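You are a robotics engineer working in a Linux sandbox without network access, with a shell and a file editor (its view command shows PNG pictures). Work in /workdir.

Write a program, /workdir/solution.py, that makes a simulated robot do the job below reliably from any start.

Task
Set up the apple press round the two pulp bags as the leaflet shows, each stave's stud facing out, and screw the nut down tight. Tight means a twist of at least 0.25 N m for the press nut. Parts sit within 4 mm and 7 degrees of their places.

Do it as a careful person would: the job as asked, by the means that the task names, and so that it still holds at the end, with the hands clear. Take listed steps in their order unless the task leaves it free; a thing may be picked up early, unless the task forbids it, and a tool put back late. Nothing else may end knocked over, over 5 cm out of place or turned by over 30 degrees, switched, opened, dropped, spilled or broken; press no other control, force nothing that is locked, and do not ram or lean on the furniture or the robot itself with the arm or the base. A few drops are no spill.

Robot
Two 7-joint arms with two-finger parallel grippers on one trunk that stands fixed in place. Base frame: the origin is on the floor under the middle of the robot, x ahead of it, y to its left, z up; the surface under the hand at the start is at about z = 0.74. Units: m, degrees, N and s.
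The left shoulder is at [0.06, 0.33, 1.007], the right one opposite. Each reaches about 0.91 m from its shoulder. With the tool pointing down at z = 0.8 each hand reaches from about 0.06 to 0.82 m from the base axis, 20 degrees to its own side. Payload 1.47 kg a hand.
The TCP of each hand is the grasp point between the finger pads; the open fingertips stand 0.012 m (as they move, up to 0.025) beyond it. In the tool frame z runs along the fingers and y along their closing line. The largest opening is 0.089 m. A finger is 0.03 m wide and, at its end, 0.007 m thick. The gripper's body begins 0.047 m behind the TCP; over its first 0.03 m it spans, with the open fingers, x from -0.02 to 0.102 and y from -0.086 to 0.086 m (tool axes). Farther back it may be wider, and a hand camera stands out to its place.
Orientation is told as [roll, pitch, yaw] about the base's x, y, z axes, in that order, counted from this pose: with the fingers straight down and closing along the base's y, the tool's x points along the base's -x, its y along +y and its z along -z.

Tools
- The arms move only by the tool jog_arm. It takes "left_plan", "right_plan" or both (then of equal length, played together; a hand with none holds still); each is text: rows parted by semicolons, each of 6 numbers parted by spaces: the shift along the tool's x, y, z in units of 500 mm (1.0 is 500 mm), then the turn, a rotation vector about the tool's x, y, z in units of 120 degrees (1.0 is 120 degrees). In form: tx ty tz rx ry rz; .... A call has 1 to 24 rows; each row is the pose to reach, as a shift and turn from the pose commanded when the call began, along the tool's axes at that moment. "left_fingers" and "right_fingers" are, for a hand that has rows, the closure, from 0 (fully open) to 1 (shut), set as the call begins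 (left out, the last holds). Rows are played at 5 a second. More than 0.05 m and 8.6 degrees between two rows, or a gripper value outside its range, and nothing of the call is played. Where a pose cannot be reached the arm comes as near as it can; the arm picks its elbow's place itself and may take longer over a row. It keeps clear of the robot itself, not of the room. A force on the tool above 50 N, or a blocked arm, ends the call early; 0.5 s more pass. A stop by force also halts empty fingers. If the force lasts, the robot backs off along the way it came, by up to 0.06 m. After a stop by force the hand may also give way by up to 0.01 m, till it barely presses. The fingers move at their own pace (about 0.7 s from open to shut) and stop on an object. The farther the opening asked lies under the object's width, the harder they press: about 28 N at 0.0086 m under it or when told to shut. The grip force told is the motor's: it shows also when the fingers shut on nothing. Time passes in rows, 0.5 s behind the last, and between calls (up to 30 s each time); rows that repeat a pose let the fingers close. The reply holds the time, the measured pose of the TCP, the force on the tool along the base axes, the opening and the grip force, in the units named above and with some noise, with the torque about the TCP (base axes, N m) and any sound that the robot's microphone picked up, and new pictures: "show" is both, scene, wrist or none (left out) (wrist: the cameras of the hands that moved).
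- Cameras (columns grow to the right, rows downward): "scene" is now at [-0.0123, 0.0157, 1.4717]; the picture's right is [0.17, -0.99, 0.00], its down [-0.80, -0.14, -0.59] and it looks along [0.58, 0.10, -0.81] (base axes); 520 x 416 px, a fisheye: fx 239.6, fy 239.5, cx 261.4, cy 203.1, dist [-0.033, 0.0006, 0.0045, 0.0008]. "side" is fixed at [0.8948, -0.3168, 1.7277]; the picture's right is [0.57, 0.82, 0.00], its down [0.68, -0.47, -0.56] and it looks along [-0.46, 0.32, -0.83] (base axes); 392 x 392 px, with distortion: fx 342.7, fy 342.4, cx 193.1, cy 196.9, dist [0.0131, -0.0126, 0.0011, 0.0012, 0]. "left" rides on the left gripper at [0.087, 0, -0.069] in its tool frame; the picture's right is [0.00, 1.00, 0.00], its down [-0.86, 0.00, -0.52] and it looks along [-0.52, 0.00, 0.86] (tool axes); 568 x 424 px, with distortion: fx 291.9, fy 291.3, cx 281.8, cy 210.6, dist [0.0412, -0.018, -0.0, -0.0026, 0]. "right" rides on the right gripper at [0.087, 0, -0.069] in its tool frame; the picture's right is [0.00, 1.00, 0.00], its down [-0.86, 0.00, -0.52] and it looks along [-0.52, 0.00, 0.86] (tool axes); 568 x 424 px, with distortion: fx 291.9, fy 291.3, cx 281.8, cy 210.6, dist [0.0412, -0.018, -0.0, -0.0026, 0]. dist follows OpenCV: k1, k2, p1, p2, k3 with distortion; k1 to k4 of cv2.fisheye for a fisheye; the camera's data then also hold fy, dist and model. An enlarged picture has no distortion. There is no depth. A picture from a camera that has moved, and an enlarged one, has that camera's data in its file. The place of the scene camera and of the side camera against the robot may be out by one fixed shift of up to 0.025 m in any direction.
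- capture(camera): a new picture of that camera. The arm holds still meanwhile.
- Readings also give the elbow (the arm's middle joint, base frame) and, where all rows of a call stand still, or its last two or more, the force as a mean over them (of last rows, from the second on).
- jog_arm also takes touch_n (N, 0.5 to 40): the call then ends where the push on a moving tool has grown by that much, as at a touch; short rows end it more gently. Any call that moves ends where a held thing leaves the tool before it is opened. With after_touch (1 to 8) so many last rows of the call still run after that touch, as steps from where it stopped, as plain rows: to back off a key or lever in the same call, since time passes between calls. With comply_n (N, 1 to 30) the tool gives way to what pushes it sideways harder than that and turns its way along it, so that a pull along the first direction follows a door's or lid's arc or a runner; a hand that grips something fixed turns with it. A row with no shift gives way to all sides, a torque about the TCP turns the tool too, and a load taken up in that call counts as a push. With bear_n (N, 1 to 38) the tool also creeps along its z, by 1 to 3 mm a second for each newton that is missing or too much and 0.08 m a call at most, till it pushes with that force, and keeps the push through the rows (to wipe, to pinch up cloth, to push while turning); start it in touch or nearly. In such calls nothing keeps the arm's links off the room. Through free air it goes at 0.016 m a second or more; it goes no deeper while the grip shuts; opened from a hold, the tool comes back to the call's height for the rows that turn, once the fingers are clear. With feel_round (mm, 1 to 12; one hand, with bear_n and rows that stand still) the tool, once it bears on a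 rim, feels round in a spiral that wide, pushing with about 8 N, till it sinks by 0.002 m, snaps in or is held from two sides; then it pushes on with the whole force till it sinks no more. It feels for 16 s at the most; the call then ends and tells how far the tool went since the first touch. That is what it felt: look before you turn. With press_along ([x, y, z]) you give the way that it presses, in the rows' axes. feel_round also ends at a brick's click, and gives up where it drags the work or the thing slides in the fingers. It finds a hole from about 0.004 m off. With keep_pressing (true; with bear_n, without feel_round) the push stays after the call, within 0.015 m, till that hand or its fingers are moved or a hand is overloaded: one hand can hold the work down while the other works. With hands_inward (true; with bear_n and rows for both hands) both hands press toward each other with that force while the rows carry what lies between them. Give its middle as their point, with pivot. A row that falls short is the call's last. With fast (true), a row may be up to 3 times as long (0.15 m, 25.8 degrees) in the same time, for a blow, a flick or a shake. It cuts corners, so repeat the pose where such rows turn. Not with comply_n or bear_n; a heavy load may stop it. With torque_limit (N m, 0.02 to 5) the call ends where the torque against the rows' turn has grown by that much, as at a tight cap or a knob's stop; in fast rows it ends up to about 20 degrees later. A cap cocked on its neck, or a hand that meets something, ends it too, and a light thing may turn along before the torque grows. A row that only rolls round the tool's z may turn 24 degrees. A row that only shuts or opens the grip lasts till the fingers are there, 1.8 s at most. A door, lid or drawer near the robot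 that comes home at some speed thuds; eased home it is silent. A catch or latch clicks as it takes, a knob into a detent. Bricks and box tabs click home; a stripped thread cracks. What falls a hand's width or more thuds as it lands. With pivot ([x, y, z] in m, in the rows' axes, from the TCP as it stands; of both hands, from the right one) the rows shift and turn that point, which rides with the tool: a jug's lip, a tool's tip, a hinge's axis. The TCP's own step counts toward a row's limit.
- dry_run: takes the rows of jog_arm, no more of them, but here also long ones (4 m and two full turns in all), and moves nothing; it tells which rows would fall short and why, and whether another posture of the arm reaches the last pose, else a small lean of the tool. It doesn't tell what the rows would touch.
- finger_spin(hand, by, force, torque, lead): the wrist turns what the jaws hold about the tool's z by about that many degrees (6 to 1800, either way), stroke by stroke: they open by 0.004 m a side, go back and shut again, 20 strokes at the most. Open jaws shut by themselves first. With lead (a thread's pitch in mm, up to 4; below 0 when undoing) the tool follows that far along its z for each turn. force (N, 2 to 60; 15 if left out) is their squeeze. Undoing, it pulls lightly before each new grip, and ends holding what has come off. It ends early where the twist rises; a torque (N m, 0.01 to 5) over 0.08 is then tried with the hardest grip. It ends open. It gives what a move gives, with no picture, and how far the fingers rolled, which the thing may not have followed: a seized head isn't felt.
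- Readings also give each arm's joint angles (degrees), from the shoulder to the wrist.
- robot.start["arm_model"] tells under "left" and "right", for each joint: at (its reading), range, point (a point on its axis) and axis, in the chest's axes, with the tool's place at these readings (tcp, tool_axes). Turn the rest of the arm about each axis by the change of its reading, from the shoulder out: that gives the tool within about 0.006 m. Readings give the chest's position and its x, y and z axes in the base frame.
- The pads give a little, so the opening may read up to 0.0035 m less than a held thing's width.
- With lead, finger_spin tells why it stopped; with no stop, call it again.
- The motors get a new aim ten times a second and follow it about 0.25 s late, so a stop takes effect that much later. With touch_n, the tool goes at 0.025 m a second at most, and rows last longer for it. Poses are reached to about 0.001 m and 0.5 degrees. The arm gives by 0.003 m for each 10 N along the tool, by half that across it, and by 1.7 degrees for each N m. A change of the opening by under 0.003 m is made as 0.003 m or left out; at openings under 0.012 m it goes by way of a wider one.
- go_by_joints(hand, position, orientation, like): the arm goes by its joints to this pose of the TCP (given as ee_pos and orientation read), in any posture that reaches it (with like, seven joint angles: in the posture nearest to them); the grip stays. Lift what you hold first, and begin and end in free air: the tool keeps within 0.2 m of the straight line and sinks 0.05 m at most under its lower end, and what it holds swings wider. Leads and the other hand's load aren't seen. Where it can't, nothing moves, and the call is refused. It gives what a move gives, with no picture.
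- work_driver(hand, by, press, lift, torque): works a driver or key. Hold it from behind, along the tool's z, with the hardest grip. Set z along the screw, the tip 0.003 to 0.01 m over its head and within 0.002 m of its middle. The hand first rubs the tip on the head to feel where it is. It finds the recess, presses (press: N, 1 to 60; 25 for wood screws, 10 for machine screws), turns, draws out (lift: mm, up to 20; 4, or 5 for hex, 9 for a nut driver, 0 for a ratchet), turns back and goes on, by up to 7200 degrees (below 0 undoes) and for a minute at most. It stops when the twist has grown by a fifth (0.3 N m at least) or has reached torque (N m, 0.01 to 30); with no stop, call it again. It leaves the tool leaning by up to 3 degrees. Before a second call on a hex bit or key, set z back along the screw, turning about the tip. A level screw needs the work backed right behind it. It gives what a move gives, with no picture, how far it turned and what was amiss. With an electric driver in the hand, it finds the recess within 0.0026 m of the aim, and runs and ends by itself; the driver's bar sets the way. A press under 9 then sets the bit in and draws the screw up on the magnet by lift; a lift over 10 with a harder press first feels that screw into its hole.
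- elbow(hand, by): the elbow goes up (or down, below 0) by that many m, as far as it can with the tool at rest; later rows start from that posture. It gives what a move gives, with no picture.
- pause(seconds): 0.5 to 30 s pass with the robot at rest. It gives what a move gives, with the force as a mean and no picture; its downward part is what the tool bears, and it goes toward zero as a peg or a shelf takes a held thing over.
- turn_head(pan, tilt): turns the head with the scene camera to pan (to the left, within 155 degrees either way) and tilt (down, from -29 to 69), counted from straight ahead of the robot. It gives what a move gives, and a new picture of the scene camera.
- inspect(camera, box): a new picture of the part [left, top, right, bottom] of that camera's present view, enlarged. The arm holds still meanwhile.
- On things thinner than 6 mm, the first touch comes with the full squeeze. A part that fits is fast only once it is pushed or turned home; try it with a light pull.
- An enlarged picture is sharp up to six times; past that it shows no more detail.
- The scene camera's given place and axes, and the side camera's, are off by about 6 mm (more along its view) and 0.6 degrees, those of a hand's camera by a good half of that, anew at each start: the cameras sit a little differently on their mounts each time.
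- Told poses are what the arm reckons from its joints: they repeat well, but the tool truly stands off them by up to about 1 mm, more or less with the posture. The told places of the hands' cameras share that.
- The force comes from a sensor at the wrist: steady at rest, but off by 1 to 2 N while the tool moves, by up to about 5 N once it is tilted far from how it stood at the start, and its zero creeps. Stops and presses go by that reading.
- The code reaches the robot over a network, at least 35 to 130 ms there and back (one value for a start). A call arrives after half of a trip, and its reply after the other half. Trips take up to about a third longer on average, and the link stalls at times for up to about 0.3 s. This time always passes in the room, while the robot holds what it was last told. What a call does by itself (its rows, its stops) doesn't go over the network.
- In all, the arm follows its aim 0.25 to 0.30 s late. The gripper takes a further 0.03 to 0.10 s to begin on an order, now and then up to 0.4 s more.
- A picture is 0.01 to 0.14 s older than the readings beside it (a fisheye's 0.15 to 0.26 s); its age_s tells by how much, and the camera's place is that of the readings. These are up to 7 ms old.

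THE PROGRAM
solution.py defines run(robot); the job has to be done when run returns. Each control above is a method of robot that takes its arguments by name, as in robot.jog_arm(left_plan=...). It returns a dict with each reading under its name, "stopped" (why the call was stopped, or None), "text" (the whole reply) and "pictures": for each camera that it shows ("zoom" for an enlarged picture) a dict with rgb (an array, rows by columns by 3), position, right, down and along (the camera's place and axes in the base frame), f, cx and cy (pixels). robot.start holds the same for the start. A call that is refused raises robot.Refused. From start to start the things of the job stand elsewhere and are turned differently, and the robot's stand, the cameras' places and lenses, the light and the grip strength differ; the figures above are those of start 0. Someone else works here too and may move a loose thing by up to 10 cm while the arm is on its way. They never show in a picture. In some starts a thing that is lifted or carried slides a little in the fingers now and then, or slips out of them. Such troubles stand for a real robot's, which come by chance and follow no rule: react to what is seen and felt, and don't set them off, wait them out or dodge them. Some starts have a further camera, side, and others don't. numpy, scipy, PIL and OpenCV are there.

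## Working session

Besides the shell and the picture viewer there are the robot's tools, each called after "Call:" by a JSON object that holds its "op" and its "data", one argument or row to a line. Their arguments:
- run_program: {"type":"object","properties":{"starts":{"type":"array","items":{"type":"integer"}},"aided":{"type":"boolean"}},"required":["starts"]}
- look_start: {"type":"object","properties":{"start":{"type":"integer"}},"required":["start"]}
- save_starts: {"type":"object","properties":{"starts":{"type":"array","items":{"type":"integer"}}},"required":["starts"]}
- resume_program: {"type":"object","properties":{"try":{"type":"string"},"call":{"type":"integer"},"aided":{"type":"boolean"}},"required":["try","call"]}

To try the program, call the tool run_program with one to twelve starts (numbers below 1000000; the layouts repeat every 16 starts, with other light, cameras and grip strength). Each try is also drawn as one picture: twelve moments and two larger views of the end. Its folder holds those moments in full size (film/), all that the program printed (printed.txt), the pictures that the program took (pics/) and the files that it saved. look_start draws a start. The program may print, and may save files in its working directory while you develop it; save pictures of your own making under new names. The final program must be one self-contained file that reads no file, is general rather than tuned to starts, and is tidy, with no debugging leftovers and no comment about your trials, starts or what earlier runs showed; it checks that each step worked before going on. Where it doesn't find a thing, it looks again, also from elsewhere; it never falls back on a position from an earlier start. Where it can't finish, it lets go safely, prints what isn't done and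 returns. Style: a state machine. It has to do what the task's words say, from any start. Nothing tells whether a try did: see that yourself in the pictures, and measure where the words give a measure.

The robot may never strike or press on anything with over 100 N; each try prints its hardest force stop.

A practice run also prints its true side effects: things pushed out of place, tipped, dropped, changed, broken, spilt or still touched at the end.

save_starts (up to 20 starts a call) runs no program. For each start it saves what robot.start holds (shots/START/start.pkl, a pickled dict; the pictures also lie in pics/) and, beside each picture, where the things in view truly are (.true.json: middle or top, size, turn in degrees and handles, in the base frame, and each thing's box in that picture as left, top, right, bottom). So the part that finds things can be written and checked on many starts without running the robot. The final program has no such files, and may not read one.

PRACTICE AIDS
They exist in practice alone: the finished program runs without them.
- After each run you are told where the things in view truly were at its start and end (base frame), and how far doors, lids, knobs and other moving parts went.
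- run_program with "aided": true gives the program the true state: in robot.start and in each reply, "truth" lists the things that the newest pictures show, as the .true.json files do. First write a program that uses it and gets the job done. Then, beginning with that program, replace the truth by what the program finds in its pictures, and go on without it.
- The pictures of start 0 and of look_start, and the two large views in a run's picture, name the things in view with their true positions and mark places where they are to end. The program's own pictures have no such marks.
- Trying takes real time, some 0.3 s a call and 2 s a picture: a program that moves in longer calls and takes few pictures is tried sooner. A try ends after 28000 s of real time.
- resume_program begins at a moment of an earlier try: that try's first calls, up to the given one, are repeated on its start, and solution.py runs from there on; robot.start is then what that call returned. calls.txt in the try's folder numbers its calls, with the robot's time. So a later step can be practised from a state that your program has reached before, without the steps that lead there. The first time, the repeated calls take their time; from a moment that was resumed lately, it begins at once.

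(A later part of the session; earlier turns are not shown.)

```bash
cd /workdir; cat src/f_bench.py src/h_plans.py
```

```text
# ---------------------------------------------------------------- what is known of the bench

MARGINS = 0.12, 0.04, -0.08
NUDGES = level(np.vstack([circle(9, 6), circle(16, 6, 30)]), 0) * MM
BRASS = 0.38
STUD_PROBES = STUD + MM * np.vstack([level(circle(radius, 6), x)[:, [2, 0, 1]]
                                     for x in (-1.5, 0, 1.5, 2.5) for radius in (1, 2.4)])


class Setback(Exception):
    """A step did not work out."""


class Part:
    """A thing on the bench, in a hand or in its seat."""

    def __init__(self, kind, T):
        self.kind, self.shape, self.pose = kind, kind.shape, T
        self.seat, self.stud_seen = None, False

    @property
    def middle(self):
        return place(self.pose, self.shape.middle)

    @property
    def body(self):
        return self.shape, self.pose


def overlaps(shape, T, others):
    """Whether a good bit of the shape would lie inside other things."""
    core = place(T, shape.core)
    return sum((other.distance(place(inverse(U), core)) < 0).sum() for other, U in others) > 0.1 * len(core)


def sunk_in(solids, T, others):
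    """How deep solids would lie in the bench or in other things."""
    return -gap(solids, T, others, min(0, place(T, solids.corners)[:, 2].min() - TABLE))


def stud_mark(T, views, blockers):
    """How much like brass the spot for a stave's stud looks; not a number if it is out of sight."""
    marks = []
    for view in views:
        points = place(T, STUD_PROBES)
        points = points[view.shows(points, 3, [*blockers, (BOARD, T)])]
        if len(points) >= 12:
            red, yellow, _ = (tones(sample(view.smooth, view.project(points)[0][None])[0]) - view.camera.table_tone).T
            marks.append(np.percentile(yellow - 1.2 * red, 60))
    return np.median(marks) if marks else np.nan


def find_stud(stave, views, blockers, resting=True):
    """Turns a stave's pose so that its stud is where the views show it, or else where it is likeliest.

    A stave that rests on its stud has that end a little higher.
    """
    twins = np.array([stave.pose @ twin for twin in STAVE_TWINS])
    marks = np.array([stud_mark(T, views, blockers) for T in twins])
    odds = 4 * twins[:, 2, 2] - twins[:, 2, 0] if resting and not stave.stud_seen else np.array([3, 0, 1, 2])
    best = np.argmax(odds + 20 * (marks > BRASS) - 20 * (marks < BRASS))
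    stave.stud_seen = (marks > BRASS).sum() == 1 or (stave.stud_seen and best == 0)
    stave.pose = twins[best]


def has_slid(before, fit, view):
    """Whether a stave that is seen edge-on shows its ends or its stud elsewhere than they were taken to be."""
    foot = np.linalg.norm(place(fit.pose - before, -STAVE_HALF * Z))
    return foot > 3.5 * MM or fit.found[0] < 0.75 * fit.due[0] or stud_mark(fit.pose, [view], ()) < BRASS


class Bench:
    """The parts found so far."""

    def __init__(self):
        self.press = Part(BASES, on_table(0.5, 0, 0))
        self.parts, self.vacated = [self.press], []

    def of(self, kind):
        return [part for part in self.parts if part.kind is kind]

    def loose(self, kind):
        return [part for part in self.of(kind) if part.seat is None]

    def strays(self):
        """The parts that are on the press but not in a seat."""
        return [part for part in self.parts if part.seat is None and part.kind.grasps
                and np.linalg.norm((part.middle - self.press.pose[:3, 3])[:2]) < 0.09 and part.middle[2] > TABLE + 0.035]

    def missing(self, kind):
        return kind.count - len(self.of(kind))

    def bodies(self, *spare):
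        return [part.body for part in self.parts if part not in spare]

    def neighbours(self, parts):
        """The loose parts of other kinds that lie near any of these."""
        return [other for other in self.parts if other.seat is None and other.kind.grasps and other not in parts
                and gap(*other.body, [part.body for part in parts], 0.04) < 0.04]

    def move_press(self, T):
        """Takes a new pose for the press, and for all that sits on it."""
        change, self.press.pose = T @ inverse(self.press.pose), T
        for part in self.parts:
            if part.seat is not None:
                part.pose = change @ part.pose

    def fit(self, kind, guesses, views, *spare):
        """The best fit of a resting part from any of the guesses, tried against its lookalikes."""
        views = best_views(views, place(guesses[0], kind.shape.middle), 6) or views
        allowed = spread(8, 6, 6, 6, 10, 12) if kind is STAVES else spread(6, 6, 1, 0.3, 0.3, 8)
        blockers = self.bodies(*spare)
        racks = [rack.body for rack in self.of(RACKS) if kind.grasps]

        def best(poses):
            fits = [Fit(kind.shape, T, views, allowed, (6, 4, 2.5, 1.5), blockers) for T in poses]
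            for fit in fits:
                fit.cover = coverage(kind.shape, fit.pose, kind.colour, views, blockers, racks)
                if kind.grasps and fit.quality > 0.5 * kind.sure:
                    fit.cover *= np.clip(2 - sunk_in(kind.rests[0].shape, fit.pose, blockers) / (3.5 * MM), 0, 1)
            return max(fits, key=lambda fit: fit.merit)
        fit, merit = best(guesses), 0
        while kind.lookalikes and fit.quality > 0.5 * kind.sure and fit.merit > merit + 0.05:
            fit, merit = best([fit.pose] + [fit.pose @ change for change in kind.lookalikes]), fit.merit
        return fit

    def search(self, kind, guesses, views, effort):
        """Adds what the views show of the missing parts of a kind. More effort tries more, and asks less."""
        fits = []
        for poses in guesses:
            taken = [(kind.shape, fit.pose) for fit in fits if fit.convinces(kind.sure + MARGINS[0])]
            if len(taken) < self.missing(kind) + 1 and not overlaps(kind.shape, poses[0], taken):
                nudged = [shift(by) @ poses[0] for by in NUDGES[:6 * effort]]
                fits.append(self.fit(kind, poses[:3 + 3 * effort] + nudged, views))
        for fit in sorted(fits, key=lambda fit: -fit.merit):
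            good = fit.convinces(kind.sure + MARGINS[effort])
            if good and self.missing(kind) and not overlaps(kind.shape, fit.pose, self.bodies()):
                self.parts.append(Part(kind, fit.pose))
                if kind is STAVES:
                    find_stud(self.parts[-1], views, self.bodies(self.parts[-1]))

    def find_press(self, views):
        """Looks for the press base where it was, then all over; its sockets leave ten turns, its spout tells which."""
        before = self.press.pose
        fit = self.fit(BASES, [before], views, self.press)
        if not fit.convinces(BASES.sure):
            space = Space(views, (0.25, -0.45), (0.85, 0.45), RED, ())
            bowl, round_it = np.vstack([circle(radius, 48) for radius in (80, 95)]), circle(110, 64)
            likeness = space.likeness(level(bowl, 45) * MM, level(round_it, 50) * MM)
            spot = space.low[:2] + CELL * np.array(np.unravel_index(likeness.argmax(), likeness.shape))
            self.move_press(on_table(*spot, heading(before)))
            guesses = [on_table(*spot + by * MM, yaw) for by in (0, *circle(8, 6)) for yaw in (-12, 0, 12)]
            fit = self.fit(BASES, guesses, views, self.press)
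        if not fit.convinces(0.45):
            self.move_press(before)
            raise Setback('the press base is not in sight')
        self.move_press(max((fit.pose @ T for T in turns(36)), key=lambda T: coverage(SPOUT, T, RED, views, ())))

    def press_as_shown(self, view, hands=()):
        """The press's pose as a near view shows it; None if that shows it to have been moved."""
        fit = press_fit(self.press.pose, view, self.bodies(self.press) + list(hands))
        if fit.quality > BASES.sure:
            return fit.pose
        return self.press.pose if fit.count < 60 else None

    def is_seated(self, part, seat, views):
        """Whether the views show a part near enough to its seat."""
        fit = Fit(part.shape, seat, views, spread(3, 3, 3, 3, 3, 5), (4, 2.5, 1.5, 1), self.bodies(part))
        return (fit.quality > part.kind.sure - 0.1 and apart(fit.pose, seat)[1] < 5.5
                and np.linalg.norm(place(fit.pose, part.shape.middle) - place(seat, part.shape.middle)) < 3.5 * MM)

    def refit(self, part, views, margin):
        """Measures a resting part again; tells whether it is still about where it was."""
        fit = self.fit(part.kind, [part.pose], views, part)
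        if not fit.convinces(part.kind.sure + margin):
            return False
        part.pose = fit.pose
        if part.kind is STAVES:
            find_stud(part, views, self.bodies(part))
        return True

    def survey(self, views, low, high):
        """Measures the loose things that the views show again, and searches an area for those that are missing.

        Things that don't fit beyond doubt are searched for anew. What is only in the way is never forgotten.
        """
        def is_shown(part):
            outline = place(part.pose, part.shape.points[::5])
            return sum(view.shows(outline, 20, self.bodies(part)).mean() > 0.5 for view in views) >= 2
        doubtful = [part for part in self.parts if part.seat is None and part.kind is not BASES
                    and is_shown(part) and not self.refit(part, views, MARGINS[0])]
        self.parts = [part for part in self.parts if part not in doubtful]
        for effort, kind in itertools.product(range(len(MARGINS)), KINDS):
            if self.missing(kind):
                likely = Space(views, low, high, kind.colour, self.parts).guesses(kind.rests)
                guesses = [[part.pose] for part in doubtful if part.kind is kind]
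                guesses += itertools.islice(likely, 2 * self.missing(kind) + 2 + 4 * effort)
                self.search(kind, guesses, views, effort)
        for part in doubtful:
            if not part.kind.grasps and self.missing(part.kind) and not overlaps(*part.body, self.bodies()):
                self.parts.append(part)

    def spans(self, spots):
        """Which spots lie among the things that stand on the bench, and so on its top."""
        hull = ConvexHull([part.middle[:2] for part in self.parts] + self.vacated).equations
        return (spots @ hull[:, :2].T + hull[:, 2]).max(-1) < 0


# ---------------------------------------------------------------- planning

# Each plan names the arm and the part, and the pose and posture in which the tool is to act.
Pick = collections.namedtuple('Pick', 'arm part tool posture way opening grasp')
Drag = collections.namedtuple('Drag', 'arm part tool posture way opening by')
Placing = collections.namedtuple('Placing', 'arm part tool posture opening seat place')
HandOver = collections.namedtuple('HandOver', 'arm part tool posture grasp taker_posture')

PASSING_SLACK, STAND_OFF = 7 * MM, 0.06
STROKE = [turn(Z, a) for a in range(0, 181, 20)]


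def cheapest(options, work_out, enough=4):
    """The best cost and plan from options that each begin with what they cost at the least.

    `work_out` takes the rest of an option and gives what it adds to that cost with the plan, or None.
    """
    best = np.inf, None
    for cost, *option in sorted(options, key=lambda option: option[0]):
        if cost >= best[0] or not enough:
            break
        if found := work_out(*option):
            best, enough = min(best, (cost + found[0], found[1]), key=lambda pair: pair[0]), enough - 1
    return best


@contextlib.contextmanager
def supposing(part, T):
    """Takes a part to be elsewhere for a while."""
    before, part.pose = part.pose, T
    try:
        yield
    finally:
        part.pose = before


def points_down(tool, within):
    return -tool[2, 2] > np.cos(np.radians(within))


def finger_room(part, grasp, things):
    """The tool's pose and the opening with the most room for a grasp, and the cost of what they lack."""
    def room(short, slack):
        tool = backed(part.pose @ grasp.pose, short)
        if place(tool, fingers(whole_mm(grasp.width)).corners)[:, 2].min() < TABLE + 0.8 * MM:
            return 0
        return min(Mover(grasp.width + 2 * by, things).room(tool, 4 * MM, 0) for by in (slack, 0))

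    def work_out(short, slack):
        if (found := room(short, slack)) >= MM:
            return 0.25 * (4 - found / MM), (backed(part.pose @ grasp.pose, short), grasp.width + 2 * slack)
        return None
    slacks = part.kind.slack
    if room(grasp.short, slacks[-1]) < MM:
        return np.inf, None
    return cheapest([((0.08 * short + 0.2 * (slacks[0] - slack)) / MM, short, slack)
                     for short in np.unique(np.linspace(0, grasp.short, 4)) for slack in slacks], work_out)


def can_pass(tool, width, grasp):
    """Whether a hand can come to a grasp while the other holds the part at `tool`, and that one can then leave."""
    hands = [(raised(tool, 2), width + 2 * PASSING_SLACK), (raised(grasp.pose, 2), grasp.width + 2 * PASSING_SLACK)]
    return all(Mover(opening, [(gripper(whole_mm(other_opening)), U)]).room(backed(T, by), 0.007) >= 0.007
               for by in np.linspace(0, STAND_OFF, 4) for (T, opening), (U, other_opening) in (hands, hands[::-1]))


class Planner:
    """Finds ways to take, pass and put down parts. Each method gives a cost and a plan, or infinity and None."""

    def __init__(self, bench, arms):
        self.bench, self.arms, self.failed = bench, arms, []

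    def reaches(self, arm, tools):
        """For each pose of the tool a posture and its cost, which is higher where much the same has failed."""
        postures, costs = arm.chain.postures(tools, arm.joints)
        for T in self.failed:
            differences = abs(np.reshape(tools, (-1, 4, 4)) - T)
            costs += 1.5 * ((differences[:, :3, 3].max(1) < 0.012) & (differences[:, :3, :3].max((1, 2)) < 0.2))
        return zip(postures, costs)

    def approach(self, arm, part, grasp, posture):
        """Works out a pick by one grasp: the way in for the open hand, and a way out with the part."""
        things = self.bench.bodies(part)
        cost, found = finger_room(part, grasp, things)
        if not found or not arm.links_are_free(posture):
            return None
        tool, opening = found
        if part.seat is not None and arm.trace([tool @ turned for turned in STROKE], posture) is None:
            return None
        way_in = arm.way_out(Mover(opening, things + [part.body]), tool, posture)
        load = [] if part.seat is not None else [(part.shape, inverse(tool) @ part.pose)]
        way_out = way_in and arm.way_out(Mover(grasp.width, things, load), tool, posture)
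        if not way_out:
            return None
        cost += 0.2 * (len(way_in[0]) > 2) + 0.8 * (len(way_out[0]) > 2)
        return cost, Pick(arm, part, tool, way_in[1], way_in[0][::-1], opening, grasp)

    def pick(self, parts, seats):
        """Taking one of the parts for one of the seats, or with no seats to lay it aside."""
        @functools.cache
        def seating_cost(arm, grasp):
            only = parts[0] if len(parts) == 1 else None
            return self.seating(arm, parts[0].kind, inverse(grasp.pose), grasp.width, seats, only)[0]

        def onward_cost(arm, part, grasp):
            if grasp in part.kind.setting and seating_cost(arm, grasp) < np.inf:
                return seating_cost(arm, grasp)
            if part.kind is STAVES:
                for taking in STAVE_TOPS:
                    if can_pass(grasp.pose, grasp.width, taking) and seating_cost(arm.other, taking) < np.inf:
                        return 1.2
                if any(can_pass(grasp.pose, grasp.width, taking) for taking in STAVE_BOTTOMS):
                    return 3
            return 8

        def work_out(arm, part, grasp, posture):
            found = self.approach(arm, part, grasp, posture)
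            return found and (found[0] + (onward_cost(arm, part, grasp) if seats else 0), found[1])
        ways = [(part, grasp) for part in parts for grasp in part.kind.grasps if points_down(part.pose @ grasp.pose, 60)]
        tools, options = [part.pose @ grasp.pose for part, grasp in ways], []
        for arm in self.arms if ways else ():
            for (part, grasp), tool, (posture, cost) in zip(ways, tools, self.reaches(arm, tools)):
                cost += grasp.cost + 1 + tool[2, 2] - 8 * (part.middle[2] - TABLE) - 0.3 * arm.other.is_home
                options.append((cost, arm, part, grasp, posture))
        return cheapest(options, work_out, 8)

    def seating(self, arm, kind, hold, width, seats, part):
        """Putting a part that an arm holds so into one of the seats."""
        things = self.bench.bodies(part)

        def work_out(seat, T, tool, posture):
            slacks = [(min(Mover(width + 2 * by, things).room(tool, 3 * MM) for by in (slack, 0)), slack)
                      for slack in (5 * MM, 4 * MM, 3 * MM)]
            room, slack = max(slacks, key=lambda pair: pair[0] + 0.4 * pair[1])
            path = [tool @ turned for turned in (STROKE if kind is NUTS else STROKE[:1])]
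            if room < MM or not arm.links_are_free(posture) or arm.trace(path, posture) is None:
                return None
            over = tool @ hold @ shift(kind.entry) @ inverse(hold)
            way_in = arm.way_out(Mover(width, things, [(kind.shape, hold)]), over, posture)
            if not way_in or not arm.way_out(Mover(width + 2 * slack, things + [(kind.shape, tool @ hold)]), tool, posture):
                return None
            return 0.3 * (3 - room / MM), Placing(arm, part, tool, posture, width + 2 * slack, seat, T)
        strays = [stray.body for stray in self.bench.strays() if stray is not part]
        places = [(seat, T, raised(self.bench.press.pose @ T @ inverse(hold), kind.drop))
                  for seat in seats for T in kind.seats[seat] if gap(kind.shape, self.bench.press.pose @ T, strays, MM) > 0]
        places = [(seat, T, tool) for seat, T, tool in places if points_down(tool, 45)]
        found = self.reaches(arm, [tool for _, _, tool in places]) if places else ()
        return cheapest([(cost + 0.25 * seats.index(seat), seat, T, tool, posture)
                         for (seat, T, tool), (posture, cost) in zip(places, found)], work_out, 3)

    def meeting_spots(self, arm):
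        """Poses in the air beside the press for a part that has its top turned towards an arm."""
        middle = self.bench.press.pose[:3, 3]
        return [shift(middle + [-0.1, y, 0.21]) @ turn(Z, arm.sign * towards) @ turn(Y, lean) @ roll
                for y in (0.19, -0.19) for towards in (60, 90, 120) for lean in (0, 25, 50, 75) for roll in turns(30)]

    def hand_over(self, giver, seats):
        """Passing a stave so that the other hand has it by its top end or, failing that, by its bottom end."""
        part, taker, held_at = giver.held, giver.other, inverse(giver.hold)
        things = self.bench.bodies(part)
        tops = [(grasp.cost + self.seating(taker, STAVES, inverse(grasp.pose), grasp.width, seats, part)[0], grasp)
                for grasp in STAVE_TOPS if can_pass(held_at, giver.width, grasp)]
        takings = sorted([pair for pair in tops if pair[0] < np.inf], key=lambda pair: pair[0])[:6]
        end = np.eye(4) if takings else turn(X, 180)
        takings = takings or [(grasp.cost, grasp) for grasp in STAVE_BOTTOMS if can_pass(held_at, giver.width, grasp)][:8]
        if not takings:
            return np.inf, None
        spots = [T @ end for T in self.meeting_spots(taker)] + [part.pose]
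        gives = [(cost - 0.6 * giver.is_at(T @ held_at), T, posture)
                 for T, (posture, cost) in zip(spots, self.reaches(giver, [T @ held_at for T in spots]))]
        pairs = list(itertools.product(sorted(gives, key=lambda give: give[0])[:90], takings))
        takes = self.reaches(taker, [T @ grasp.pose for (_, T, _), (_, grasp) in pairs])

        def work_out(T, posture, grasp, taker_posture):
            for arm, tool, joints in ((giver, T @ held_at, posture), (taker, T @ grasp.pose, taker_posture)):
                if not all(Mover(0.05, things, [(STAVE, inverse(tool) @ T)]).is_free(backed(tool, by))
                           for by in (0, STAND_OFF)) or arm.trace([backed(tool, STAND_OFF)], joints) is None:
                    return None
            if giver.links_are_free(posture, taker_posture) and taker.links_are_free(taker_posture, posture):
                return 0, HandOver(giver, part, T @ held_at, posture, grasp, taker_posture)
            return None
        return cheapest([(give + taking + take, T, posture, grasp, taker_posture)
                         for ((give, T, posture), (taking, grasp)), (taker_posture, take) in zip(pairs, takes)], work_out)

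    def free_spots(self, part):
        """The roomiest spots on the bench among the things, each some way from the others."""
        spots = np.mgrid[-0.3:0.3:0.02, -0.6:0.6:0.02].reshape(2, -1).T + self.bench.press.pose[:2, 3]
        spots = spots[self.bench.spans(spots)]
        rooms = np.min([solids.distance(place(inverse(T), level(spots, TABLE + height)))
                        for solids, T in self.bench.bodies(part) for height in (0.005, 0.04)], 0)
        chosen = []
        for spot in spots[np.argsort(-rooms)]:
            if len(chosen) < 16 and all(np.linalg.norm(spot - other) > 0.05 for other in chosen):
                chosen.append(spot)
        return chosen

    def clearing(self, arm, seats):
        """Putting what an arm holds on a free spot from where it can go on to one of the seats."""
        part = arm.held
        things = self.bench.bodies(part)

        def work_out(T, tool, posture):
            opening = arm.width + 2 * part.kind.slack[0]
            room = Mover(opening, things, [(part.shape, arm.hold)]).room(tool, 0.03, 0)
            if room < 0.006 or Mover(opening, ()).room(tool, 0, TABLE - 0.006) < 0 or not arm.links_are_free(posture):
                return None
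            with supposing(part, T):
                onward = min(self.pick([part], seats)[0], 12) if seats else 0
            return 60 * (0.03 - room) + onward, Placing(arm, part, tool, posture, opening, None, T)
        places = [on_table(*spot, yaw) @ Rest(part.shape, 1, 1, stance).pose for spot in self.free_spots(part)
                  for stance in part.kind.stances for yaw in range(0, 360, 30)]
        places = [T for T in places if points_down(T @ inverse(arm.hold), 55)]
        tools = [T @ inverse(arm.hold) for T in places]
        found = self.reaches(arm, tools) if tools else ()
        return cheapest([(cost + 1 + tool[2, 2], T, tool, posture)
                         for T, tool, (posture, cost) in zip(places, tools, found)], work_out, 8)

    def drag(self, parts, seats):
        """Drawing one of the parts, with shut fingers on its top, to where it can be taken."""
        def work_out(arm, part, tool, posture):
            things = self.bench.bodies(part)
            way_in = Mover(0, things).room(tool, 4 * MM, 0) >= 4 * MM and arm.way_out(Mover(0, things), tool, posture)
            if not way_in or not arm.links_are_free(posture):
                return None
            mover = Mover(0, things, [(part.shape, inverse(tool) @ part.pose)])

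            def leads_on(by):
                if mover.is_clear([*finely([tool, shift(by) @ tool]), tool], 3 * MM, 0, 0):
                    with supposing(part, shift(by) @ part.pose):
                        cost = self.pick([part], seats)[0]
                    return cost < np.inf and (cost, Drag(arm, part, tool, way_in[1], way_in[0][::-1], 0, by))
                return None
            ways = [way * length for way in level(circle(1, 16, heading(tool)), 0) for length in (0.02, 0.035, 0.05)]
            best = cheapest([(10 * np.linalg.norm(by) - 40 * mover.room(shift(by) @ tool, 0.025, 0), by)
                             for by in ways if self.bench.spans((part.middle + by)[:2]) or by[:2] @ (
                                 self.bench.press.pose[:2, 3] - part.middle[:2]) > 0], leads_on, 2)
            return best[1] and best
        tops = [(part, grasp, next(T for T in (raised(part.pose @ grasp.pose, h) for h in np.arange(0, 0.2, 0.002))
                                   if Mover(0, [part.body]).room(T, MM, 0) >= MM))
                for part in parts for grasp in part.kind.grasps
                if points_down(part.pose @ grasp.pose, 12) and np.ptp(place(part.pose, part.shape.corners)[:, 2]) < 0.045]
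        return cheapest([(cost + grasp.cost, arm, part, tool, posture) for arm in (self.arms if tops else ())
                         for (part, grasp, tool), (posture, cost) in zip(tops, self.reaches(arm, [T for *_, T in tops]))],
                        work_out, 2)
```

```bash
cd /workdir; cat src/g_arms.py
```

```text
# ---------------------------------------------------------------- the arms

DOWN = pose(np.diag([-1.0, 1.0, -1.0]))
DETOURS = sorted(itertools.product((0, -0.1, -0.2, 0.1), (0, -0.12, 0.12), (0.0, 0.06, 0.14, 0.24)), key=np.linalg.norm)
SIDEWAYS = level(circle(1, 8), 0)
SLIDES = list(itertools.product(np.array([0, 5, 10]) * MM, (0, 4, -4, 8, -8, 13, -13, 20, -20, 29, -29)))
PADS = shift(0, 0, 15 * MM)
FREE, CRUISE = 25 * MM, TABLE + 0.09
EASY_REACH, FULL_REACH = 0.63, 0.645
GIVE = np.array([0, 0, 0.3 * MM, np.radians(1.7), np.radians(1.7), 0])


class NoWay(Setback):
    """An arm can't go where it is wanted, though it has touched nothing."""


class Chain:
    """An arm's kinematics, worked out for many postures at once (radians)."""

    STIFFNESS = np.array([0.1, 0.1, 1, 0, 0.3, 0, 0.05])

    def __init__(self, start, side):
        model = start['arm_model'][side]
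        chest = pose(np.transpose(start['chest axes']), start['chest position'])
        self.tool = chest @ pose(np.transpose(model['tool_axes']), model['tcp'])
        self.at, (self.low, self.high) = np.radians(model['at']), np.radians(model['range']).T
        self.points = np.vstack([place(chest, model['point']), self.tool[:3, 3]])
        self.axes = unit(np.array(model['axis']) @ chest[:3, :3].T)
        self.crosses = np.array([np.cross(np.eye(3), axis) for axis in self.axes])

    def forward(self, q):
        """The tool's poses, and a point on each joint's axis with that axis."""
        angle = (q - self.at)[..., None, None]
        turns = np.eye(3) + np.sin(angle) * self.crosses + (1 - np.cos(angle)) * (self.crosses @ self.crosses)
        tools = np.tile(shift(self.points[0]), (len(q), 1, 1))
        points, axes = np.empty((2, len(q), 7, 3))
        R, p = tools[:, :3, :3], tools[:, :3, 3]
        for j in range(7):
            points[:, j], axes[:, j] = p, R @ self.axes[j]
            R = R @ turns[:, j]
            p = p + R @ (self.points[j + 1] - self.points[j])
        tools[:, :3, :3], tools[:, :3, 3] = R @ self.tool[:3, :3], p
        return tools, points, axes

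    def crowding(self, q):
        """How far each joint is inside the margin at its range's ends, with its sign."""
        return np.maximum(0, q - self.high + 0.45) - np.maximum(0, self.low + 0.45 - q)

    def strain(self, q):
        return (self.STIFFNESS * q ** 2 + 20 * self.crowding(q) ** 2).sum(-1)

    def solve(self, goals, q, steps=30, easily=True):
        """Postures near q for the goals, and whether they reach them; easily means with the wrist near and high."""
        for step in range(steps):
            tools, points, axes = self.forward(q)
            spin = Rotation.from_matrix(goals[:, :3, :3] @ tools[:, :3, :3].transpose(0, 2, 1)).as_rotvec()
            miss = np.hstack([goals[:, :3, 3] - tools[:, :3, 3], 0.3 * spin])
            rates = np.concatenate([np.cross(axes, tools[:, None, :3, 3] - points), 0.3 * axes], 2)
            late = step >= steps - 6
            ease = (0 if late else -0.3) * (self.STIFFNESS * q + 5 * self.crowding(q))
            square = rates.transpose(0, 2, 1) @ rates + (1e-5 if late else 1e-3) * np.eye(6)
            wanted = miss - np.einsum('nj,njk->nk', ease, rates)
            change = ease + (rates @ np.linalg.solve(square, wanted[..., None]))[..., 0]
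            q = q + change / np.maximum(1, abs(change).max(1, keepdims=True) / 0.4)
            q = np.clip(q, self.low + 0.05, self.high - 0.05)
        span = np.linalg.norm(points[:, 5] - points[:, 1], axis=1)
        within = (span < EASY_REACH) & (points[:, 5, 2] > tools[:, 2, 3]) if easily else span < FULL_REACH
        return q, within & (np.linalg.norm(miss, axis=1) < MM)

    def postures(self, goals, near):
        """For each goal the best posture and its cost, which is infinite where it is out of reach."""
        goals = np.array(goals).reshape(-1, 4, 4)
        wrist = goals[:, :3, 3] - 0.2 * goals[:, :3, 2] - self.points[0]
        seeds = np.tile([[0, 0, 0, 1.7, 0, 1.4, roll] for roll in (-2.0, 0, 2.0)] + [near], (len(goals), 1, 1))
        seeds[:, :3, 0] = self.axes[0, 2] * np.arctan2(wrist[:, 1:2], wrist[:, :1])
        q, reached = self.solve(np.repeat(goals, 4, 0), seeds.reshape(-1, 7))
        cost = np.where(reached, self.strain(q) + 0.15 * abs(q - near).max(1), np.inf).reshape(-1, 4)
        return q.reshape(-1, 4, 7)[np.arange(len(goals)), cost.argmin(1)], cost.min(1)

    def bones(self, q):
        """Points along the middle of the arm from the shoulder to the wrist."""
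        points = self.forward(q)[1][:, [1, 3, 4, 6]]
        share = np.linspace(0, 1, 6)[:, None, None, None]
        return np.concatenate(points[:, :-1] * (1 - share) + points[:, 1:] * share, axis=1)


def line(start, goal, step=0.04, angle=7.5):
    """Poses in even steps on the straight way to the goal."""
    x = untwist(inverse(start) @ goal)
    count = int(max(np.linalg.norm(x[:3]) / step, np.degrees(np.linalg.norm(x[3:])) / angle)) + 1
    return [start @ twist(x * k / count) for k in range(1, count + 1)]


def paced(poses, step=0.045, angle=8.0):
    """Rows along a path that start and end gently."""
    lengths = [max(d / step, a / angle) for d, a in map(apart, poses, poses[1:])]
    marks = np.concatenate([[0], np.cumsum(lengths)])
    rows, done, pace = [], 0.0, 0.0
    while done < marks[-1] - 1e-9:
        pace = min(1.0, pace + 0.4, max(0.08, 0.6 * (marks[-1] - done)))
        done = min(done + pace, marks[-1])
        k = min(np.searchsorted(marks, done) - 1, len(lengths) - 1)
        rows.append(poses[k] @ twist(untwist(inverse(poses[k]) @ poses[k + 1]) * (done - marks[k]) / lengths[k]))
    return rows + [poses[-1]]


def finely(poses, step=0.006):
    return [poses[0], *joined(*[line(a, b, step, 3) for a, b in zip(poses, poses[1:])])]


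class Mover:
    """A gripper at some opening with what it carries, and the things that both have to keep off."""

    def __init__(self, opening, things, load=()):
        self.things, self.moving = things, [(gripper(whole_mm(opening)), np.eye(4)), *load]

    def room(self, tool, within, floor=TABLE):
        """The least room all round at a pose of the tool, up to `within`."""
        for solids, hold in self.moving:
            T = tool @ hold
            within = gap(solids, T, self.things, min(within, place(T, solids.corners)[:, 2].min() - floor))
        return within

    def is_free(self, tool):
        """Whether a pose is in free air, where the arm may move fast and by its joints."""
        return self.room(tool, FREE, CRUISE) >= FREE

    def is_clear(self, path, margin, growth=0.2, floor=TABLE):
        """Whether a path keeps the margin, or gains on the room at its ends where that is less."""
        ends = [(T[:3, 3], self.room(T, margin, floor)) for T in (path[0], path[-1])]
        for k in sorted(range(len(path)), key=lambda k: (k % 4 != 1, k)):
            need = min(margin, *(room - MM + growth * np.linalg.norm(path[k][:3, 3] - at) for at, room in ends))
            if self.room(path[k], margin, floor) < need:
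                return False
        return True

    def ways_out(self, T):
        """Ways from a pose into free air, the plainest first: straight up, or first some other way."""
        if self.is_free(T):
            yield [T]
        aslant = [unit(Z + aside * way) for aside in (0.35, 1, 8) for way in SIDEWAYS]
        for growth, ways in ((0.15, [Z, -T[:3, 2]]), (0, [Z, -T[:3, 2]]), (0.15, aslant), (0, aslant)):
            for way in ways:
                if not self.is_clear([*finely([T, shift(way * 0.024) @ T], 0.004), T], 0.003, growth):
                    continue
                for distance in (0,) if way is Z else (0.03, 0.05, 0.08):
                    bend = shift(way * distance) @ T
                    out = next(filter(self.is_free, (raised(bend, h) for h in np.arange(0, 0.23, 0.015))), None)
                    if out is not None and self.is_clear(finely([T, bend, out]), 0.003, growth):
                        yield [T, out] if way is Z else [T, bend, out]
                        break


class Arm:
    """One arm with its gripper and camera. It plans its ways round what the bench knows of."""

    def __init__(self, robot, side, bench):
        self.robot, self.side, self.bench = robot, side, bench
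        self.sign = 1 if side == 'left' else -1
        self.other = self.held = self.hold = self.width = None
        self.read(robot.start)
        self.chain, self.camera = Chain(robot.start, side), Camera(robot.start['pictures'][side], self.tool)
        self.home = self.camera.aimed((0.36, self.sign * 0.52, 1.17), (0.40, self.sign * 0.48, TABLE), 180)

    def read(self, reply):
        def reading(name):
            return np.array(reply[f'{self.side}_{name}'], float)
        axes = Rotation.from_euler('xyz', reading('orientation'), degrees=True).as_matrix()
        self.tool = pose(axes, reading('ee_pos')) @ DOWN
        self.joints = np.radians(reading('joint angles'))
        self.opening, self.force, self.moment = float(reading('opening')), reading('contact_force'), reading('moment')
        if self.held:
            self.held.pose = self.tool @ self.hold

    def take(self, part, width):
        self.held, self.hold, self.width = part, inverse(self.tool) @ part.pose, width

    def grips(self, width):
        return width - 4.5 * MM < self.opening < width + 3.5 * MM

    def call(self, control, **arguments):
        try:
            reply = getattr(self.robot, control)(**arguments)
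        except self.robot.Refused as refusal:
            raise NoWay(f'{control} was refused: {refusal}') from refusal
        self.read(reply)
        self.other.read(reply)
        for arm in (self, self.other):
            if arm.held and arm.opening < 4 * MM:
                lost, arm.held = arm.held, None
                self.bench.parts.remove(lost)
                raise Setback(f'the {lost.kind.name} left the {arm.side} hand')
        return reply

    def play(self, rows, opening=None, **options):
        """Plays poses as rows; tells why they were stopped, if they were."""
        if opening is not None:
            options[f'{self.side}_fingers'] = float(np.clip(1 - opening / FULL_OPENING, 0, 1))
        base = self.tool
        for first in range(0, len(rows), 24):
            steps = [untwist(inverse(base) @ row) / np.repeat([0.5, np.radians(120)], 3)
                     for row in rows[first:first + 24]]
            options[f'{self.side}_plan'] = ';'.join(' '.join(f'{v:.6f}' for v in step) for step in steps)
            stopped = self.call('jog_arm', **options)['stopped']
            if stopped:
                return stopped
            base = rows[first + len(steps) - 1]
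        return None

    def move(self, *goals, speed=0.2, **options):
        """Moves on straight lines through the goals, in free air."""
        if stopped := self.play(paced([self.tool, *goals], speed / 5), **options):
            raise Setback(f'the {self.side} arm was stopped ({stopped})')
        if apart(self.tool, goals[-1])[0] > 6 * MM:
            raise NoWay(f'the {self.side} arm fell short')

    def feel(self, goal, force, step=5 * MM, via=()):
        """Moves slowly towards the goal; tells whether it touched something on the way."""
        legs = itertools.pairwise([self.tool, *via, goal])
        return bool(self.play(joined(*[line(a, b, step, 2) for a, b in legs]), touch_n=force))

    def fingers(self, opening):
        self.play([self.tool], opening)

    def picture(self, target=None, radius=None):
        """A picture of everything in sight, or an enlarged one of a ball round the target."""
        if target is None:
            taken = self.robot.capture(camera=self.side)['pictures'][self.side]
        else:
            window = self.camera.window(self.tool, target, radius)
            taken = self.robot.inspect(camera=self.side, box=window)['pictures']['zoom']
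        return View(taken, self.camera, self.tool, self.opening)

    @property
    def body(self):
        return gripper(whole_mm(self.opening)), self.tool

    def mover(self, opening=None):
        things = self.bench.bodies(self.held) + [self.other.body]
        load = [(self.held.shape, self.hold)] if self.held else []
        return Mover(self.opening if opening is None else opening, things, load)

    def link_room(self, postures, other_posture):
        """The links' room to spare from the things on the bench and, if its posture is given, the other arm."""
        bones = self.chain.bones(postures).reshape(-1, 3)
        rooms = [solids.nearest(place(inverse(T), bones), 0.08) - 0.08
                 for solids, T in self.bench.bodies(self.held, self.other.held)]
        if other_posture is not None:
            tools = self.chain.forward(postures)[0]
            hands = np.vstack([tools[:, :3, 3] - 0.08 * tools[:, :3, 2], bones])
            rooms.append(np.linalg.norm(hands[:, None] - self.other.chain.bones(other_posture[None])[0], axis=2).min() - 0.15)
        return min([bones[:, 2].min() - CRUISE, *rooms])

    def links_are_free(self, posture, other_posture=None):
        return self.link_room(posture[None], other_posture) >= 0

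    def trace(self, poses, posture, easily=False):
        """The posture in which the arm ends if it follows the poses from the given one; None if it can't."""
        for T in poses:
            (posture,), (reached,) = self.chain.solve(T[None], posture[None], 6, easily)
            if not reached:
                return None
        return posture

    def way_out(self, mover, T, posture, easily=True):
        """The first of a mover's ways out that the arm can follow, with its last posture."""
        for way in itertools.islice(mover.ways_out(T), 24):
            if (last := self.trace(way[1:], posture, easily)) is not None:
                return way, last
        return None

    def can_swing(self, mover, first, last):
        """Whether the even way between two postures is clear, and within the bounds that go_by_joints keeps."""
        postures = np.linspace(first, last, int(abs(last - first).max() / 0.05) + 2)
        path, points, _ = self.chain.forward(postures)
        ends, wrist = path[[0, -1], :3, 3], points[:, 5, 2]
        off_line = np.linalg.norm(path[:, :3, 3] - np.linspace(*ends, len(path)), axis=1).max()
        if off_line > 0.19 or path[:, 2, 3].min() < ends[:, 2].min() - 0.045:
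            return False
        if wrist.min() < min(ends[:, 2].min(), wrist[0]) - 0.015:
            return False
        least = min(0, *(self.link_room(end[None], self.other.joints) for end in (first, last))) - 3 * MM
        return (self.link_room(postures, self.other.joints) > max(least, -0.04)
                and mover.is_clear(path, FREE - 2 * MM, 0, CRUISE))

    def route(self, goal, posture):
        """Legs to the goal: a pose each, with a posture where the arm is to go by its joints."""
        mover = self.mover()
        if mover.room(goal, MM) < MM or self.link_room(posture[None], self.other.joints) < -0.02:
            return None
        if abs(posture - self.joints).max() < 0.3 and apart(self.tool, goal)[0] < 0.1:
            if mover.is_clear(finely([self.tool, goal]), 0.012):
                return [(goal, None)]
        leave, arrive = (self.way_out(mover, *end, easily=False) for end in ((self.tool, self.joints), (goal, posture)))
        if not leave or not arrive:
            return None
        vias = self.vias(mover, leave[1], arrive[1])
        if vias is None:
            return None
        way_out, way_in = ([(T, None) for T in way] for way in (leave[0][1:], arrive[0][-2::-1]))
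        return [*way_out, *vias, (arrive[0][-1], arrive[1]), *way_in]

    def vias(self, mover, first, last):
        """Up to two poses, with their postures, by way of which the arm can swing between two postures."""
        if self.can_swing(mover, first, last):
            return []
        halfway = np.linspace(first, last, 9)[[4, 2, 6, 0, 8]]
        vias = np.array([shift(by) @ T for by in DETOURS for T in self.chain.forward(halfway)[0]])
        postures, reached = self.chain.solve(vias, np.tile(halfway, (len(DETOURS), 1)), 10)
        starts, ends = [], []
        for via in zip(vias[reached], postures[reached]):
            if mover.room(via[0], 0.04, CRUISE) >= 0.04 and self.links_are_free(via[1], self.other.joints):
                from_first, to_last = self.can_swing(mover, first, via[1]), self.can_swing(mover, via[1], last)
                if from_first and to_last:
                    return [via]
                starts += [via] if from_first else []
                ends += [via] if to_last else []
        for one, two in itertools.product(starts[::len(starts) // 6 + 1], ends[::len(ends) // 6 + 1]):
            if self.can_swing(mover, one[1], two[1]):
                return [one, two]
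        return None

    def swing(self, goal, posture):
        """Goes evenly by the joints to a posture; where the robot refuses that, by rows along the same way."""
        angles = Rotation.from_matrix((goal @ DOWN)[:3, :3]).as_euler('xyz', degrees=True)
        try:
            stopped = self.call('go_by_joints', hand=self.side, position=goal[:3, 3].tolist(),
                                orientation=angles.tolist(), like=np.degrees(posture).tolist())['stopped']
        except NoWay:
            self.move(*self.chain.forward(np.linspace(self.joints, posture, 30)[1:-1])[0], goal)
        else:
            if stopped:
                raise Setback(f'the {self.side} arm was stopped ({stopped})')

    def is_at(self, goal):
        distance, angle = apart(self.tool, goal)
        return distance < 2 * MM and angle < 1

    def follow(self, legs):
        for goal, posture in legs:
            if posture is not None:
                self.swing(goal, posture)
            elif not self.is_at(goal):
                self.move(goal, speed=0.12)

    def travel(self, goals, costs=0.0, postures=None):
        """Goes to the easiest of the goals that it can get to, and returns its index."""
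        if postures is None:
            postures, strains = self.chain.postures(goals, self.joints)
            costs = costs + strains
        costs = costs + np.zeros(len(goals))
        for k in np.argsort(costs)[:min(10, np.isfinite(costs).sum())]:
            with contextlib.suppress(NoWay):
                if postures[k] is not None and (legs := self.route(goals[k], postures[k])):
                    self.follow(legs)
                    return k
        raise NoWay(f'the {self.side} arm has no clear way')

    def leave(self):
        """Gets out into free air; by feel, upwards and towards the shoulder, where the known things leave no way."""
        with contextlib.suppress(NoWay):
            if found := self.way_out(self.mover(), self.tool, self.joints, easily=False):
                self.follow([(T, None) for T in found[0]])
                return
        inwards = unit(self.chain.points[1] - self.tool[:3, 3])
        if self.feel(raised(self.tool, 0.05), 12) or self.feel(shift(0.05 * (inwards + Z)) @ self.tool, 12):
            raise Setback(f'the {self.side} hand is caught')

    def ease_in(self, way, opening):
        """Follows a way, by feel where the room gets scarce; tells how far short of its end it stopped."""
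        mover, path = self.mover(opening), finely([self.tool, *way], 0.005)
        near = next((k for k, T in enumerate(path) if mover.room(T, 0.012) < 0.012), len(path) - 1)
        if near > 6:
            self.move(*path[1:near], opening=opening)
        elif abs(self.opening - opening) > 3 * MM:
            self.fingers(opening)
        self.play(path[near * (near > 6):], touch_n=6)
        return apart(self.tool, way[-1])[0]

    def wrench(self, goal):
        """Makes a small move, and reads the force and the moment at rest."""
        self.play([goal] * 4)
        return np.concatenate([self.force, self.moment])

    def settle(self, seat, weight):
        """Lowers the load in small steps on to the very middle of its seat, letting it turn, till that bears it."""
        for _ in range(8):
            hanging = self.wrench(raised(seat, 2.5 * MM) @ inverse(self.hold))
            if np.linalg.norm((self.held.pose - seat)[:2, 3]) < 0.5 * MM:
                break
        unloaded = hanging + weight * np.concatenate([Z, np.cross(seat[:3, 3] - self.tool[:3, 3], Z)])
        step, touched = np.array([0, 0, -MM, 0, 0, 0]), False
        for _ in range(20):
            load = self.wrench(self.tool @ twist((step.reshape(2, 3) @ self.tool[:3, :3]).ravel())) - unloaded
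            note('    settle', (self.held.pose - seat)[:3, 3] / MM, load, _truth(self))
            touched = touched or load[2] > -0.8 * weight
            if self.held.pose[2, 3] < seat[2, 3] - 3 * MM:
                break
            if abs(load[2]) < 0.3 * weight and np.linalg.norm(load[3:5]) < 0.025 * weight:
                return True
            if touched:
                step = GIVE * load
        return False

    def grip(self, part, width):
        """Shuts the fingers on a part, which leaves the other hand if that has it."""
        opening = self.opening
        self.fingers(0)
        if not self.grips(width):
            self.fingers(opening)
            raise Setback(f'the {self.side} hand missed the {part.kind.name}')
        self.other.held = None
        self.take(part, width)

    def release(self, opening):
        self.held = None
        self.fingers(opening)

    def measure_load(self, *views):
        """Fits how the held part sits in the fingers, in which it may have slid or turned."""
        part, closing = self.held, abs(self.hold[1, :3])
        allowed = spread(*4 - 3.2 * closing, *1.5 + 7 * closing)
        blockers = self.bench.bodies(part) + [self.body] * (views[-1].camera is not self.camera)

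        def fitted(sunk, turned_by):
            guess = raised(self.tool, -sunk) @ PADS @ turn(Y, turned_by) @ inverse(PADS) @ self.hold
            return Fit(part.shape, guess, views, allowed, blockers=blockers, play=0.15)
        fit = fitted(0, 0)
        if fit.quality < part.kind.sure + 0.2:
            fit = max([fit, *itertools.starmap(fitted, SLIDES)], key=lambda other: other.quality + 0.08 * (other is fit))
        if fit.quality < part.kind.sure - 0.1:
            raise Setback(f'the {part.kind.name} cannot be made out in the {self.side} hand')
        part.pose = fit.pose
        self.take(part, self.width)
        return fit

    @property
    def is_home(self):
        return apart(self.tool, self.home)[0] < 0.11

    def go_home(self):
        if not self.is_home:
            self.travel([self.home, raised(self.home, 0.08), shift(0.1, 0, 0) @ self.home], np.arange(3))

    def ready_to_look(self):
        self.other.go_home()
        if self.opening < FULL_OPENING - 3 * MM:
            self.leave()
            if self.mover(FULL_OPENING).room(self.tool, 5 * MM) < 5 * MM:
                self.go_home()
            self.fingers(FULL_OPENING)

    def aim(self, eye, target, yaw):
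        """Brings the camera to a point, turned by about yaw; tells whether it could get there."""
        asides = np.array([0, 30, -30, 60, -60, 120, -120, 180])
        try:
            self.travel([self.camera.aimed(eye, target, yaw + aside) for aside in asides], abs(asides) / 20)
        except NoWay:
            return False
        return True

    def look(self, target, sights, distance, costs=0.0):
        """Turns the camera to a target along any of the lines of sight, which point away from it."""
        eyes = [target + distance * unit(sight) for sight in sights]
        goals = [self.camera.aimed(eye, target, yaw) for eye in eyes for yaw in range(0, 360, 30)]
        mover = self.mover()
        blocked = [0 if mover.is_free(goal) else np.inf for goal in goals]
        return self.travel(goals, np.repeat(costs + np.zeros(len(sights)), 12) + blocked) // 12
```

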